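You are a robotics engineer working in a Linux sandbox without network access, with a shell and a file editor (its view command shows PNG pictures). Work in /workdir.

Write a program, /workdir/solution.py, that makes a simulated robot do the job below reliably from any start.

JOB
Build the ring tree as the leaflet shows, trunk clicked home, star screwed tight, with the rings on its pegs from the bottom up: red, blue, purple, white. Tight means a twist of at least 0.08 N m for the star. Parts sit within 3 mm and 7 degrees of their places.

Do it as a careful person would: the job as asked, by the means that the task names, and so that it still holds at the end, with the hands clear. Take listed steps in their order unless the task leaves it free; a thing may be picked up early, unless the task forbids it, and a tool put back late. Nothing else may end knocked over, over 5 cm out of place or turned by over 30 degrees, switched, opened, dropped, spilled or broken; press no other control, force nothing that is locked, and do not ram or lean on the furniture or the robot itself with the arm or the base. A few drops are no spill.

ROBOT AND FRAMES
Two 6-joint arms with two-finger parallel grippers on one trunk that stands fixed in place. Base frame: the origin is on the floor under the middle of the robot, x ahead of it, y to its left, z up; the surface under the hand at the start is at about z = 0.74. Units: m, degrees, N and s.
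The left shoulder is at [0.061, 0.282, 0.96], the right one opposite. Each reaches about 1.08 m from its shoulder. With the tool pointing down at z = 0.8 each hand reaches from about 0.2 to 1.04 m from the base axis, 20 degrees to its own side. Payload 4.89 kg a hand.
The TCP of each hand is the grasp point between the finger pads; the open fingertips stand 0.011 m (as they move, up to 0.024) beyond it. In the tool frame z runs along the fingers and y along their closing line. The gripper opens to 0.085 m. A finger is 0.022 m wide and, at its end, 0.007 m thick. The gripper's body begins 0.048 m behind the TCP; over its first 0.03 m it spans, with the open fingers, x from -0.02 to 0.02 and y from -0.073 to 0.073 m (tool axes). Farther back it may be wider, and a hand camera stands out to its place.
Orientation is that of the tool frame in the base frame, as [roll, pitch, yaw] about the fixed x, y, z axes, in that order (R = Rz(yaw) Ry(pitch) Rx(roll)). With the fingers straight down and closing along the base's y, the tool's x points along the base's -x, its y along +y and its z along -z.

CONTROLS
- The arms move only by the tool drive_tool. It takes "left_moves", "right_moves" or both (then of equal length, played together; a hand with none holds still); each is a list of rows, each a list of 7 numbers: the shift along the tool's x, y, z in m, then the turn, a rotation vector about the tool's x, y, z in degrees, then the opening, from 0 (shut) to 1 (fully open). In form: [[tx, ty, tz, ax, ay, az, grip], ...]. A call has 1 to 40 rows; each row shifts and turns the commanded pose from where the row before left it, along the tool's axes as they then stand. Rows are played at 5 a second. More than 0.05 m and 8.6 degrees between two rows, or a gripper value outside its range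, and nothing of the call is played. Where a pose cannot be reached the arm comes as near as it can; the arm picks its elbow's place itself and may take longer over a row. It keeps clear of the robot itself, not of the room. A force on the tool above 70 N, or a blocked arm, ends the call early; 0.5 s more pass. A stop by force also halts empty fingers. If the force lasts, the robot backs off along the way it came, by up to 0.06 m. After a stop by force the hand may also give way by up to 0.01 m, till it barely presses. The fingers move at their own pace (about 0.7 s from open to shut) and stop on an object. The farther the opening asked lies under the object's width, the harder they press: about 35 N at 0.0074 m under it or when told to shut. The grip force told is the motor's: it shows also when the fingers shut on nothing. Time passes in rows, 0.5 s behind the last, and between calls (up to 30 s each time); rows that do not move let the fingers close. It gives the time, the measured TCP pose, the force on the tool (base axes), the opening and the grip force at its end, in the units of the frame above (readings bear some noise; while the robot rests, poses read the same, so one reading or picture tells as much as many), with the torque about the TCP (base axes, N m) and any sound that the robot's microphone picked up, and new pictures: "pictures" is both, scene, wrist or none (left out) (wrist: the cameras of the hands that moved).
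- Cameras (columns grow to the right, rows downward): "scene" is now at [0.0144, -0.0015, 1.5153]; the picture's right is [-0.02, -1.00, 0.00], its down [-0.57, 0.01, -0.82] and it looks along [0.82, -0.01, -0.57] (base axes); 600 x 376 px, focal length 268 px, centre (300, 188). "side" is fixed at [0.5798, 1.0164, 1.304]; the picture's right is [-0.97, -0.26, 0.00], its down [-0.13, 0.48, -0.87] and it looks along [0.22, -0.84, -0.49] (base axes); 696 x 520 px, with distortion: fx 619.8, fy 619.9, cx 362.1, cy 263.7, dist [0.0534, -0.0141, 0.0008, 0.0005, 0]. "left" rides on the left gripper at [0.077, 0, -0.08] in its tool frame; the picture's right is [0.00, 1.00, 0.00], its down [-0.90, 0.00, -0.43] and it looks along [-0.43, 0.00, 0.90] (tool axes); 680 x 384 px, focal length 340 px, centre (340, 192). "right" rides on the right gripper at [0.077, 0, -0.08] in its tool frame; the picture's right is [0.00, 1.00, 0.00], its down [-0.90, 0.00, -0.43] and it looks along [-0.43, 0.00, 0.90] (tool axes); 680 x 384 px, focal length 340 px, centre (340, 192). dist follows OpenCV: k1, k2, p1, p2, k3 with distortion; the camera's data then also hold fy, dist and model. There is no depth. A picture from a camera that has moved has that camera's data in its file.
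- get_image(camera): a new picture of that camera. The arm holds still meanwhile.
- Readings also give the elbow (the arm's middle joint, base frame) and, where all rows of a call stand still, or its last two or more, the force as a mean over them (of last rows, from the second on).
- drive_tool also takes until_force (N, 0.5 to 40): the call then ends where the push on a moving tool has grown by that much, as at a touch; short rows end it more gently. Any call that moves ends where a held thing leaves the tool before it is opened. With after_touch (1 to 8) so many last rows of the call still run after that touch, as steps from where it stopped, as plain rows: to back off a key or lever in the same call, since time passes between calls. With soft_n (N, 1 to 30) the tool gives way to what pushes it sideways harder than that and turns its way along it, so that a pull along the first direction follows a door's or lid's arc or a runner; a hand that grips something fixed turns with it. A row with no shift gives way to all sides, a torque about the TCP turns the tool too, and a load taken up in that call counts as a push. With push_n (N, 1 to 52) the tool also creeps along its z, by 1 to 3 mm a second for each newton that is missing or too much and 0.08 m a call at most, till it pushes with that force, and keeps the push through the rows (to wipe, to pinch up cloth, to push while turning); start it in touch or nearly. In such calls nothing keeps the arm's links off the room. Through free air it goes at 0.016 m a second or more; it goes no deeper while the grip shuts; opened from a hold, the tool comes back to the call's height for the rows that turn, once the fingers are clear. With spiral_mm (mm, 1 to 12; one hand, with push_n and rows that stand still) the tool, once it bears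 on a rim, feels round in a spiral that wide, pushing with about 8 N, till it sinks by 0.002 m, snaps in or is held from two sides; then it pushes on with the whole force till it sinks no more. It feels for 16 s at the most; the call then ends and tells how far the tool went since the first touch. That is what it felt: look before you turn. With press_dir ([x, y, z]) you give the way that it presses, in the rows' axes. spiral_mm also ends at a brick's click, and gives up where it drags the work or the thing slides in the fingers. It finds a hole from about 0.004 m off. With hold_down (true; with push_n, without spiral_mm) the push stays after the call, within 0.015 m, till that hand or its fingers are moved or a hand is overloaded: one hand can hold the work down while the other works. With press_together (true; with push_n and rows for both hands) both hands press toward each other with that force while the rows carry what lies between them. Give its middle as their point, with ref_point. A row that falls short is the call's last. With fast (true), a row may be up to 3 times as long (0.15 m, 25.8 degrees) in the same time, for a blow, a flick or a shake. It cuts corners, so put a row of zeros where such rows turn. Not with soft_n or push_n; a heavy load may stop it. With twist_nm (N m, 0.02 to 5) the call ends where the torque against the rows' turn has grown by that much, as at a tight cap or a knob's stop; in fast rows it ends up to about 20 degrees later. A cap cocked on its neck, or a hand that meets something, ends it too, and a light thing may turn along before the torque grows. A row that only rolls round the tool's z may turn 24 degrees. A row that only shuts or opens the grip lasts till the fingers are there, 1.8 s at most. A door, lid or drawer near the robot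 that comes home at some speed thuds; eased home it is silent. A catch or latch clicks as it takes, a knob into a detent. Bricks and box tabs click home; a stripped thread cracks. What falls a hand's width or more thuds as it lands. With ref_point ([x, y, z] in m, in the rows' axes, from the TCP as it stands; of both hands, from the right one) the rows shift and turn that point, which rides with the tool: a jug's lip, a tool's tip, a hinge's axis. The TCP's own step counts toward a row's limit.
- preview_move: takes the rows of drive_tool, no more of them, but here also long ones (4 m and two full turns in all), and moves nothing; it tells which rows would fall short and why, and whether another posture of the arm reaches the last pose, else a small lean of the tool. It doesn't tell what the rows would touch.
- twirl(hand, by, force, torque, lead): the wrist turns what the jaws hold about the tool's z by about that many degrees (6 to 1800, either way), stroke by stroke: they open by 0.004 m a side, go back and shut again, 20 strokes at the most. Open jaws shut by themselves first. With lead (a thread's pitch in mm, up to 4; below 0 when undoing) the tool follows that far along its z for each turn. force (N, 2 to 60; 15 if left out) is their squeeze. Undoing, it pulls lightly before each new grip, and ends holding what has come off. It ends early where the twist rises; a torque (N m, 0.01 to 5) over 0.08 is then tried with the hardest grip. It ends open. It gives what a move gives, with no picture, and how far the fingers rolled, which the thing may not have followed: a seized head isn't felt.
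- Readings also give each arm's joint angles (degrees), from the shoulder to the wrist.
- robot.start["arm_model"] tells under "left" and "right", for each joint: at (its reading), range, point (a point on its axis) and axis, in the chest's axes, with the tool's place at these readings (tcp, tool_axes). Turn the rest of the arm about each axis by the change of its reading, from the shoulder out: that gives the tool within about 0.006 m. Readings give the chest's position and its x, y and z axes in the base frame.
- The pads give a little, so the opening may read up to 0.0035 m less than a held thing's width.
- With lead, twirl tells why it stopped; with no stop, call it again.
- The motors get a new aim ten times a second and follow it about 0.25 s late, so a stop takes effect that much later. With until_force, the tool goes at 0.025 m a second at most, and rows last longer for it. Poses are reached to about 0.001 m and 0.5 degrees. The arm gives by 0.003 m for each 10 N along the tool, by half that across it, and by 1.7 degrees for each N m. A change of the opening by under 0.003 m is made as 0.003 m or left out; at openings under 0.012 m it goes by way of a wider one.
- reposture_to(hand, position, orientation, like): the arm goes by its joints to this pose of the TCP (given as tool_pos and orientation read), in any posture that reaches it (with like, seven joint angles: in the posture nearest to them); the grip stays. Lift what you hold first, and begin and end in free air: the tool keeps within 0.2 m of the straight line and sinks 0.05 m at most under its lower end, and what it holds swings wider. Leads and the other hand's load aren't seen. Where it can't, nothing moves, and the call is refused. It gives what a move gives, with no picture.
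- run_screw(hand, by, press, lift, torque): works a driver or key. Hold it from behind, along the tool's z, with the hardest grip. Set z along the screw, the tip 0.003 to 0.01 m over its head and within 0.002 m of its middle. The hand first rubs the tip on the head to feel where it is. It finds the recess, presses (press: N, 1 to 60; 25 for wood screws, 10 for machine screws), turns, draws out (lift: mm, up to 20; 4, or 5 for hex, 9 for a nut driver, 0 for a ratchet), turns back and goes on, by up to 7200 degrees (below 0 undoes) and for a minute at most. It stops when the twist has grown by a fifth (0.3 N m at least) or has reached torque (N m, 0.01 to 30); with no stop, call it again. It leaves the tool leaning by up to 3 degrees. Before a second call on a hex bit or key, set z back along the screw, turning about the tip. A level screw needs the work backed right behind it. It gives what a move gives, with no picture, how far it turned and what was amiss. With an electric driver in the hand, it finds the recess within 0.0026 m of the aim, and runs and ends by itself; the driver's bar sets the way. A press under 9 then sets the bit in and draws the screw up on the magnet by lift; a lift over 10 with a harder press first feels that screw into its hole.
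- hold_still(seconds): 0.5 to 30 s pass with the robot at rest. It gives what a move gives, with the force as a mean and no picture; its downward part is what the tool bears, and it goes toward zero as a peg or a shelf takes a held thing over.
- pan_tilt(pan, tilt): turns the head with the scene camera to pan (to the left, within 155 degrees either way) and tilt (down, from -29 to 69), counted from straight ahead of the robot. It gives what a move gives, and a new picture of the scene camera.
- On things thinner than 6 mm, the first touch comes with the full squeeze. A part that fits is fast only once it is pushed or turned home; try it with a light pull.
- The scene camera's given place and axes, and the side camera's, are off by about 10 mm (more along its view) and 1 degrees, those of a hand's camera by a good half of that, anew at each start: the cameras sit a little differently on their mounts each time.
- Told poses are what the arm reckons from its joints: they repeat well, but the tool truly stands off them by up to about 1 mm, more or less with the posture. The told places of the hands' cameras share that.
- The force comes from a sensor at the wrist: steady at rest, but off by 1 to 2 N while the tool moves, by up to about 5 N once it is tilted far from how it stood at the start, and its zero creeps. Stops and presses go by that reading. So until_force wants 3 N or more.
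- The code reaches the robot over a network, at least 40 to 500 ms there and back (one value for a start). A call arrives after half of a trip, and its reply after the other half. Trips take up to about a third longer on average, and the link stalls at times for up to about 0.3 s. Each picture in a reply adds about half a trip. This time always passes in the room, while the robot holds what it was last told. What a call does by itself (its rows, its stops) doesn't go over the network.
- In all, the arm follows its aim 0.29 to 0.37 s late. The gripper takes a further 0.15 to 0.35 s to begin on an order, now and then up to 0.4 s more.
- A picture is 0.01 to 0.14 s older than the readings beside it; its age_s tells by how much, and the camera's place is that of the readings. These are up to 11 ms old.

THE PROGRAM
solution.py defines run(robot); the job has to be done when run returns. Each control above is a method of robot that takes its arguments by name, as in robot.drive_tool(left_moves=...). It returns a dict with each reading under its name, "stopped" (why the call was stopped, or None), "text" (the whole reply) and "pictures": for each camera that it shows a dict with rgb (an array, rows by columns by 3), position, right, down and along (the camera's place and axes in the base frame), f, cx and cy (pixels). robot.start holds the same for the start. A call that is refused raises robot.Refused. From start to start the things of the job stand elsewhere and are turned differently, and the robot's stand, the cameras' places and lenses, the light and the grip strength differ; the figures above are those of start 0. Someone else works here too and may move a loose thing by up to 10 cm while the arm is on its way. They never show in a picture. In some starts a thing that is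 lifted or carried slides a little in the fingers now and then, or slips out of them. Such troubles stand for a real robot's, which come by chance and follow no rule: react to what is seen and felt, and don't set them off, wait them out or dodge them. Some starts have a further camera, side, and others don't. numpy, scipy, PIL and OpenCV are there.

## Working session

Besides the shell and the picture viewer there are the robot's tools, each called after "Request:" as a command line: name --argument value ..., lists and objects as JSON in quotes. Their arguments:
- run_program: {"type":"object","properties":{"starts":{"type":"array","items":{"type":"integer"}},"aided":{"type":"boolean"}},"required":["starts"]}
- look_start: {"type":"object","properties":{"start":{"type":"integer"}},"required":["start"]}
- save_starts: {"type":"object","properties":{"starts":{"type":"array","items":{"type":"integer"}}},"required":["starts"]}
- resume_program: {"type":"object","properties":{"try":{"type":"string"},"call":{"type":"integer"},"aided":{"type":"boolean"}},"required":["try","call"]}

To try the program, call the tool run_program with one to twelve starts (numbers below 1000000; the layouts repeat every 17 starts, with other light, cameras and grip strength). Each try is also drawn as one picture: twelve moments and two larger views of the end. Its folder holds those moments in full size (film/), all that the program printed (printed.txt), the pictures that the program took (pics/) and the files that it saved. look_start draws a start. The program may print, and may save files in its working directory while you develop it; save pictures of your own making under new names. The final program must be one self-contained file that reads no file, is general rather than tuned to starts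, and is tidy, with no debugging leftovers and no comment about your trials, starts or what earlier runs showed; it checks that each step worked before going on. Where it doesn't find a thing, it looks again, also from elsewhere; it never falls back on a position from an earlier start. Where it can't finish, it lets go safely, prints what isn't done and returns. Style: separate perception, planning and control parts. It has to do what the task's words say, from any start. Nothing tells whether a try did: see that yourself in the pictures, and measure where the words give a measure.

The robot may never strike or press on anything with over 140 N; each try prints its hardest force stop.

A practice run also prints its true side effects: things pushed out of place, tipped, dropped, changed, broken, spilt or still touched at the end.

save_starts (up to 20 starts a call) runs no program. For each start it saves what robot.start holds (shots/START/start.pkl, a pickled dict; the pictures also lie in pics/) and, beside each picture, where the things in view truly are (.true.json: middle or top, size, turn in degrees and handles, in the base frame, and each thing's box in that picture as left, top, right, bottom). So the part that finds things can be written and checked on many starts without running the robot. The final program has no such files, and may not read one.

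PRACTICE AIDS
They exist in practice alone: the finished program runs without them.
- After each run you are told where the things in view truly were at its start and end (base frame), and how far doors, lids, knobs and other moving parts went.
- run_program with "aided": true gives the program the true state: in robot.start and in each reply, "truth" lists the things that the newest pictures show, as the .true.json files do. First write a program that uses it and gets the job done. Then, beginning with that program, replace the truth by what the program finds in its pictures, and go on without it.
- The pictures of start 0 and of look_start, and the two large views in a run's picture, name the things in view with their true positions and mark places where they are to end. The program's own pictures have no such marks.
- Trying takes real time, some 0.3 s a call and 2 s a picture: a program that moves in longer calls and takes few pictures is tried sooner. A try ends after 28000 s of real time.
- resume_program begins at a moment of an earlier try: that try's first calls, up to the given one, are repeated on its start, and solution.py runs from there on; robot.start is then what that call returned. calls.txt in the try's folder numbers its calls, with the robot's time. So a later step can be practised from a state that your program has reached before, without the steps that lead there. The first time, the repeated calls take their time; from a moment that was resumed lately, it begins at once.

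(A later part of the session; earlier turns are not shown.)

View /workdir/v/a.png

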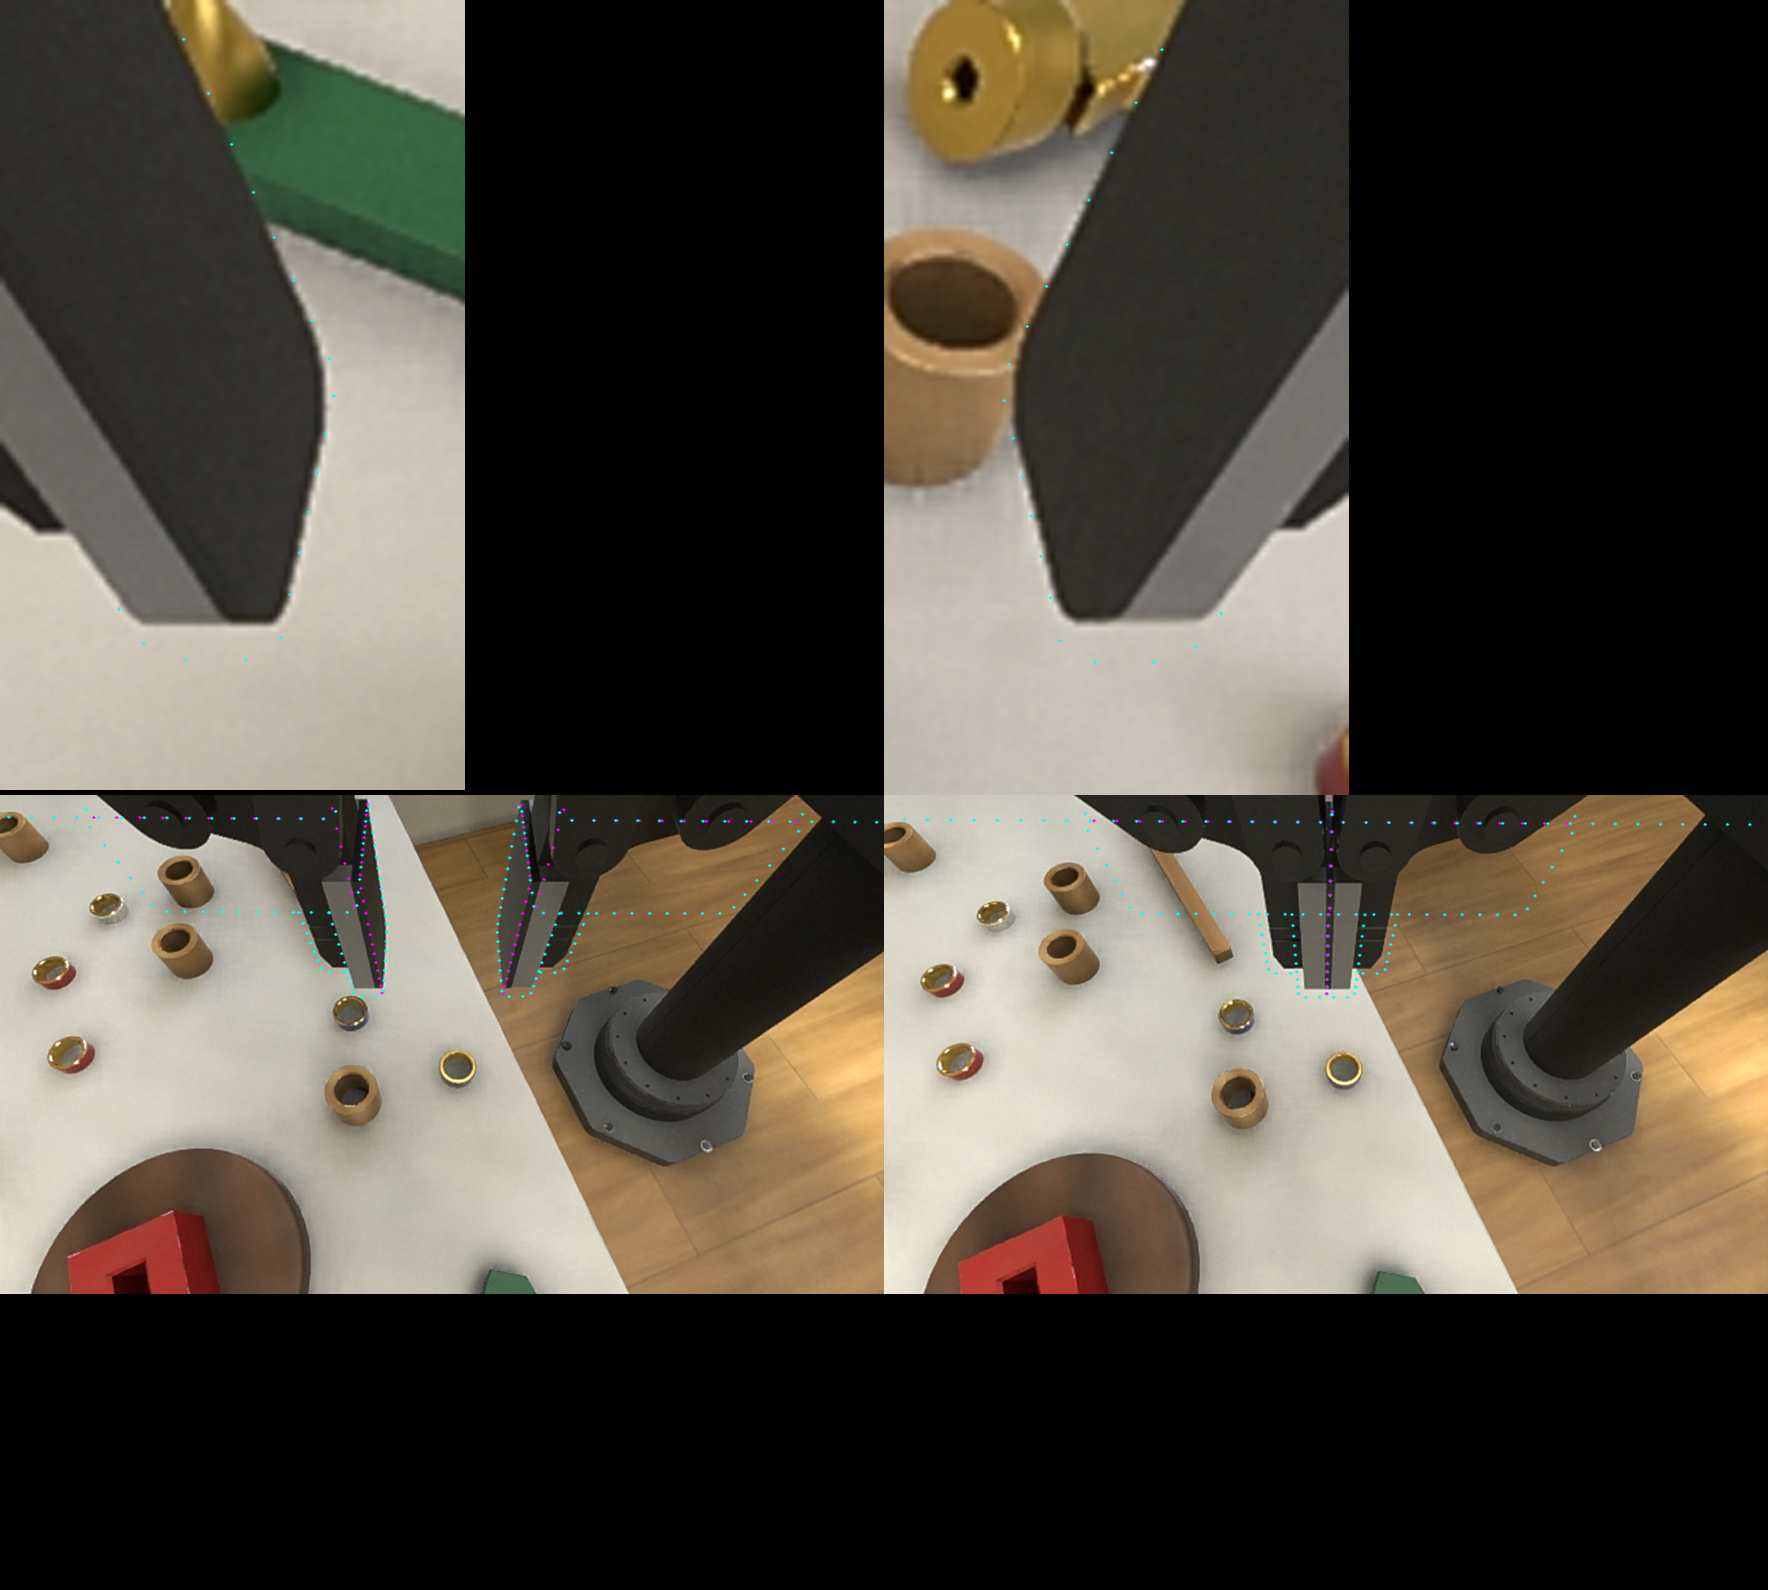

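```bash
cd /workdir; ls; cat build.sh; wc -l src/*; cat src/p1_geometry.py
```

```text
build.sh
cal_left.pkl
cal_left2.pkl
core.py
dbg.py
geo0.pkl
lib0.py
m1.py
m2.py
m3.py
m4.py
meas.py
montage.py
mounts0.pkl
pics
runs
shots
solution.py
src
start0
t1.py
v
#!/bin/bash
cd /workdir; cat src/p*.py > core.py; cat core.py "$@" > solution.py; python3 -m pyflakes solution.py 2>/dev/null; python3 -c "import ast;ast.parse(open('solution.py').read())"
  280 src/p1_geometry.py
  445 src/p2_perception.py
  725 total
"""Builds the ring tree with two arms.

Parts of this file:
  1. Geometry and the shapes of the kit and of the hand.
  2. Perception: fits those shapes to the pictures of the hands' cameras.
  3. Planning: reach, clearance, grasps and paths.
  4. Control: the arms' moves.
  5. The job, step by step as on the leaflet.

Lengths are in metres, angles in degrees, poses are 4 x 4 matrices in the base frame.
"""
import heapq
import itertools
import math
from dataclasses import dataclass, field
from functools import cached_property, lru_cache

import cv2
import numpy as np
from scipy.optimize import least_squares, linear_sum_assignment
from scipy.spatial import ConvexHull
from scipy.spatial.transform import Rotation

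# ======================================================================================
# 1. Geometry and shapes
# ======================================================================================

UP = np.array([0.0, 0.0, 1.0])
TABLE_Z = 0.74


def shift(x=0.0, y=0.0, z=0.0):
    pose = np.eye(4)
    pose[:3, 3] = x, y, z
    return pose


def turn(axis, degrees):
    i, j = {"x": (1, 2), "y": (2, 0), "z": (0, 1)}[axis]
    c, s = math.cos(math.radians(degrees)), math.sin(math.radians(degrees))
    pose = np.eye(4)
    pose[i, i], pose[i, j], pose[j, i], pose[j, j] = c, -s, s, c
    return pose


def make_pose(position, rotation):
    pose = shift(*position)
    pose[:3, :3] = rotation
    return pose


def twist(step):
    """The pose for a shift (step[:3]) and a rotation vector in radians (step[3:])."""
    return make_pose(step[:3], Rotation.from_rotvec(step[3:]).as_matrix())


def inverse(pose):
    return make_pose(-pose[:3, :3].T @ pose[:3, 3], pose[:3, :3].T)


def apply(pose, points):
    return np.asarray(points) @ pose[:3, :3].T + pose[:3, 3]


def raised(pose, height):
    return shift(z=height) @ pose


def distance(a, b):
    return float(np.linalg.norm(a[:3, 3] - b[:3, 3]))


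def angle_between(a, b):
    cosine = (np.sum(a[:3, :3] * b[:3, :3]) - 1) / 2
    return math.degrees(math.acos(min(1.0, max(-1.0, cosine))))


def bearing(vector):
    return math.degrees(math.atan2(vector[1], vector[0]))


def lean(pose):
    """The angle between a pose's z axis and the vertical."""
    return math.degrees(math.acos(min(1.0, max(-1.0, pose[2, 2]))))


def aim(azimuth, tilt, roll=0.0):
    """A tool that points down, tilted toward the azimuth; with roll 0 its camera is on the low side."""
    return turn("z", azimuth) @ turn("y", 180 - tilt) @ turn("z", roll)


class Shape:
    """A surface made of lofts: triangles for what it hides, edge samples for its outline."""

    def __init__(self, *lofts):
        triangles, paints, edges, skin = [], [], [], []
        for rings, band_paints in lofts:
            rings = np.array(rings)
            following = np.roll(rings, -1, axis=1)
            normals = np.cross(following[1:] - rings[:-1], rings[1:] - following[:-1])
            normals /= np.linalg.norm(normals, axis=2, keepdims=True)
            closed = np.allclose(rings[0], rings[-1])
            for i, j in np.ndindex(normals.shape[:2]):
                a, b, c, d = rings[i, j], following[i, j], following[i + 1, j], rings[i + 1, j]
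                for triangle in ((a, b, c), (a, c, d)):
                    if np.linalg.norm(np.cross(triangle[1] - a, triangle[2] - a)) > 1e-10:
                        triangles.append(triangle)
                        paints.append(band_paints[i])
                skin += [a] + self._along(a, b, 0.005) + self._along(a, d, 0.005)
                edges += [(p, d - a, normals[i, j - 1], normals[i, j], False) for p in self._along(a, d)]
                if i > 0 or closed:
                    seam = band_paints[i - 1] != band_paints[i]
                    edges += [(p, b - a, normals[i - 1, j], normals[i, j], seam) for p in self._along(a, b)]
        self.triangles, self.paints = np.array(triangles), np.array(paints)
        self.points, tangents, self.normal_a, self.normal_b, seams = map(np.array, zip(*edges))
        self.tangents = tangents / np.linalg.norm(tangents, axis=1, keepdims=True)
        self.creases = seams | (np.sum(self.normal_a * self.normal_b, axis=1) < 0.5)
        skin = np.array(skin)
        self.skin = skin[np.unique(np.round(skin / 0.004), axis=0, return_index=True)[1]]
        self.low, self.high = skin.min(axis=0), skin.max(axis=0)

    @staticmethod
    def _along(a, b, spacing=0.003):
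        length = np.linalg.norm(b - a)
        count = max(1, round(length / spacing)) if length > 0.0012 else 0
        return [a + (b - a) * (k + 0.5) / count for k in range(count)]


def circle(sides):
    angles = np.arange(sides) * 2 * math.pi / sides
    return np.c_[np.cos(angles), np.sin(angles)]


SQUARE = np.array([(1.0, -1.0), (1.0, 1.0), (-1.0, 1.0), (-1.0, -1.0)])


def loft(section, profile, paint, pose=np.eye(4)):
    """Scales a section to each (size, height) of the profile; paint is one name, or one for each band."""
    rings = [apply(pose, np.c_[section * size, np.full(len(section), height)]) for size, height in profile]
    return rings, [paint] * (len(profile) - 1) if isinstance(paint, str) else paint


def cuboid(low, high, paint):
    middle, half = (np.array(high) + low) / 2, (np.array(high) - low) / 2
    profile = [(0, -half[2]), (1, -half[2]), (1, half[2]), (0, half[2])]
    return loft(SQUARE * half[:2], profile, paint, shift(*middle))


# The kit. Each part's origin is the middle of its underside, with z along the trunk.
SOCKET_FLOOR, SOCKET_TOP = 0.018, 0.050
TRUNK_LENGTH, STUD_LENGTH = 0.222, 0.012
BEAD_HEIGHT, PLATE_HEIGHT, PEG_TOP = 0.026, 0.012, 0.034
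PEG_INSET = 0.022
BOUGH_LENGTHS = {"longest bough": 0.24, "long bough": 0.20, "medium bough": 0.16, "short bough": 0.12,
                 "top bough": 0.072}
RING_COLOURS = ("red", "blue", "purple", "white")
STAR_MIDDLE = 0.0384


def peg_offsets(kind):
    reach = BOUGH_LENGTHS[kind] / 2 - PEG_INSET
    return () if kind == "top bough" else (reach, -reach)


def bough_shape(kind):
    end, half, hole, top = BOUGH_LENGTHS[kind] / 2, 0.015, 0.0077, PLATE_HEIGHT - 0.0005
    rim = np.array([(end - 0.012, -half), (end, 0), (end - 0.012, half)])
    bore = np.array([(hole, -hole), (hole, 0), (hole, hole)])
    rings = [np.c_[np.vstack([side, -side]), np.full(6, height)]
             for side, height in ((bore, 0), (rim, 0), (rim, top), (bore, top), (bore, 0))]
    peg = [(0, top), (0.0082, top), (0.0081, 0.019), (0.003, PEG_TOP - 0.0005), (0, PEG_TOP - 0.0005)]
    return Shape((rings, ["green"] * 4), *[loft(circle(20), peg, "gold", shift(x)) for x in peg_offsets(kind)])


def star_shape():
    section = (circle(10) * np.tile([0.0265, 0.0122], 5)[:, None]) @ turn("z", 90)[:2, :2].T
    plate = [(0, -0.0044), (1, -0.0044), (1, 0.0044), (0, 0.0044)]
    hub = [(0, 0), (0.0135, 0), (0.0135, 0.0141), (0.004, 0.028), (0, 0.028)]
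    return Shape(loft(circle(28), hub, "gold"), loft(section, plate, "gold", shift(z=STAR_MIDDLE) @ turn("x", 90)))


@lru_cache(maxsize=None)
def shape_of(kind):
    if kind == "base":
        disc = [(0, 0), (0.0697, 0), (0.0697, 0.0157), (0.0677, 0.0177), (0, 0.0177)]
        block = [(0, 0.0177), (0.024, 0.0177), (0.024, 0.0493), (0.009, 0.0493), (0.0075, 0.048),
                 (0.0075, SOCKET_FLOOR), (0, SOCKET_FLOOR)]
        return Shape(loft(circle(64), disc, "brown"), loft(SQUARE, block, ["red"] * 4 + ["plain"] * 2))
    if kind == "trunk":
        top = TRUNK_LENGTH
        wood = [(0, 0), (0.0055, 0), (0.007, 0.0015), (0.007, top - 0.0015), (0.0055, top), (0, top)]
        stud = [(0, top), (0.0027, top), (0.0027, top + STUD_LENGTH), (0, top + STUD_LENGTH)]
        return Shape(loft(SQUARE, wood, "wood"), loft(circle(12), stud, "plain"))
    if kind == "bead":
        profile = [(0.0104, 0), (0.016, 0), (0.016, 0.0253), (0.0104, 0.0253), (0.0104, 0)]
        return Shape(loft(circle(32), profile, "wood"))
    if kind == "ring":
        profile = [(0.0096, 0), (0.0117, 0), (0.0117, 0.0085), (0.0111, 0.01), (0.0096, 0.0097), (0.0096, 0)]
        return Shape(loft(circle(32), profile, ["gold", "band", "gold", "gold", "gold"]))
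    return star_shape() if kind == "star" else bough_shape(kind)


def symmetries(kind):
    """The turns about its own z that leave a part looking the same."""
    count = {"base": 4, "trunk": 4, "bead": 24, "ring": 24}.get(kind, 2)
    return [turn("z", 360 * k / count) for k in range(count)]


def lying(kind):
    """How a loose part rests on the table, from a frame on the table under its middle."""
    if kind == "trunk":
        return shift(-TRUNK_LENGTH / 2, 0, 0.007) @ turn("y", 90)
    if kind == "star":
        return shift(-0.03, 0, 0.0149) @ turn("y", 98.7) @ turn("z", 90)
    return np.eye(4)


def on_table(x, y, yaw=0.0):
    return shift(x, y, TABLE_Z) @ turn("z", yaw)


@dataclass(eq=False)
class Part:
    kind: str
    pose: np.ndarray
    score: float = 0.0
    colour_votes: np.ndarray = field(default_factory=lambda: np.zeros(len(RING_COLOURS)))
    colour: str = ""

    @property
    def name(self):
        return f"{self.colour} {self.kind}".strip()

    @property
    def shape(self):
        return shape_of(self.kind)

    @property
    def middle(self):
        return apply(self.pose, (self.shape.low + self.shape.high) / 2)

    @property
    def skin(self):
        return apply(self.pose, self.shape.skin)


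# The hand, in the tool frame.
FULL_OPENING = 0.0852
PAD_HALF_WIDTH, PAD_THICKNESS, PAD_LENGTH = 0.011, 0.007, 0.0375
NOMINAL_MOUNT = shift(0.0767, 0, -0.08) @ turn("y", -25.5) @ turn("z", 90)


def fingertip(opening):
    """How far the fingertips stand beyond the TCP; they swing on links 0.0571 long."""
    return 0.0245 - 0.0571 + math.sqrt(0.0571 ** 2 - (opening / 2 - 0.006) ** 2)


def finger_boxes(opening):
    """The pads first, then the finger backs and links, each as (low corner, high corner)."""
    inner, tip = opening / 2, fingertip(opening)
    one_side = [((-PAD_HALF_WIDTH, inner, tip - PAD_LENGTH), (PAD_HALF_WIDTH, inner + PAD_THICKNESS, tip)),
                ((-0.008, inner + PAD_THICKNESS, tip - PAD_LENGTH), (0.008, inner + 0.014, tip - 0.006)),
                ((-0.018, inner, tip - 0.055), (0.018, inner + 0.033, tip - PAD_LENGTH)),
                ((-0.018, min(inner, 0.02), -0.095), (0.018, 0.064 + opening / 8, tip - 0.055))]
    boxes = []
    for low, high in one_side:
        boxes += [(low, high), ((low[0], -high[1], low[2]), (high[0], -low[1], high[2]))]
    return boxes


BODY_BOXES = [((-0.02, -0.042, -0.10), (0.02, 0.042, -0.048)),
              ((-0.056, -0.018, -0.122), (-0.028, 0.018, -0.083)),
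              ((0.036, -0.006, -0.126), (0.07, 0.006, -0.098)),
              ((0.065, -0.014, -0.115), (0.094, 0.014, -0.080)),
              ((0.09, -0.014, -0.11), (0.101, 0.014, -0.092))]


@lru_cache(maxsize=None)
def hand_shape(opening):
    return Shape(*[cuboid(low, high, "hand") for low, high in finger_boxes(opening) + BODY_BOXES[:1]])
```

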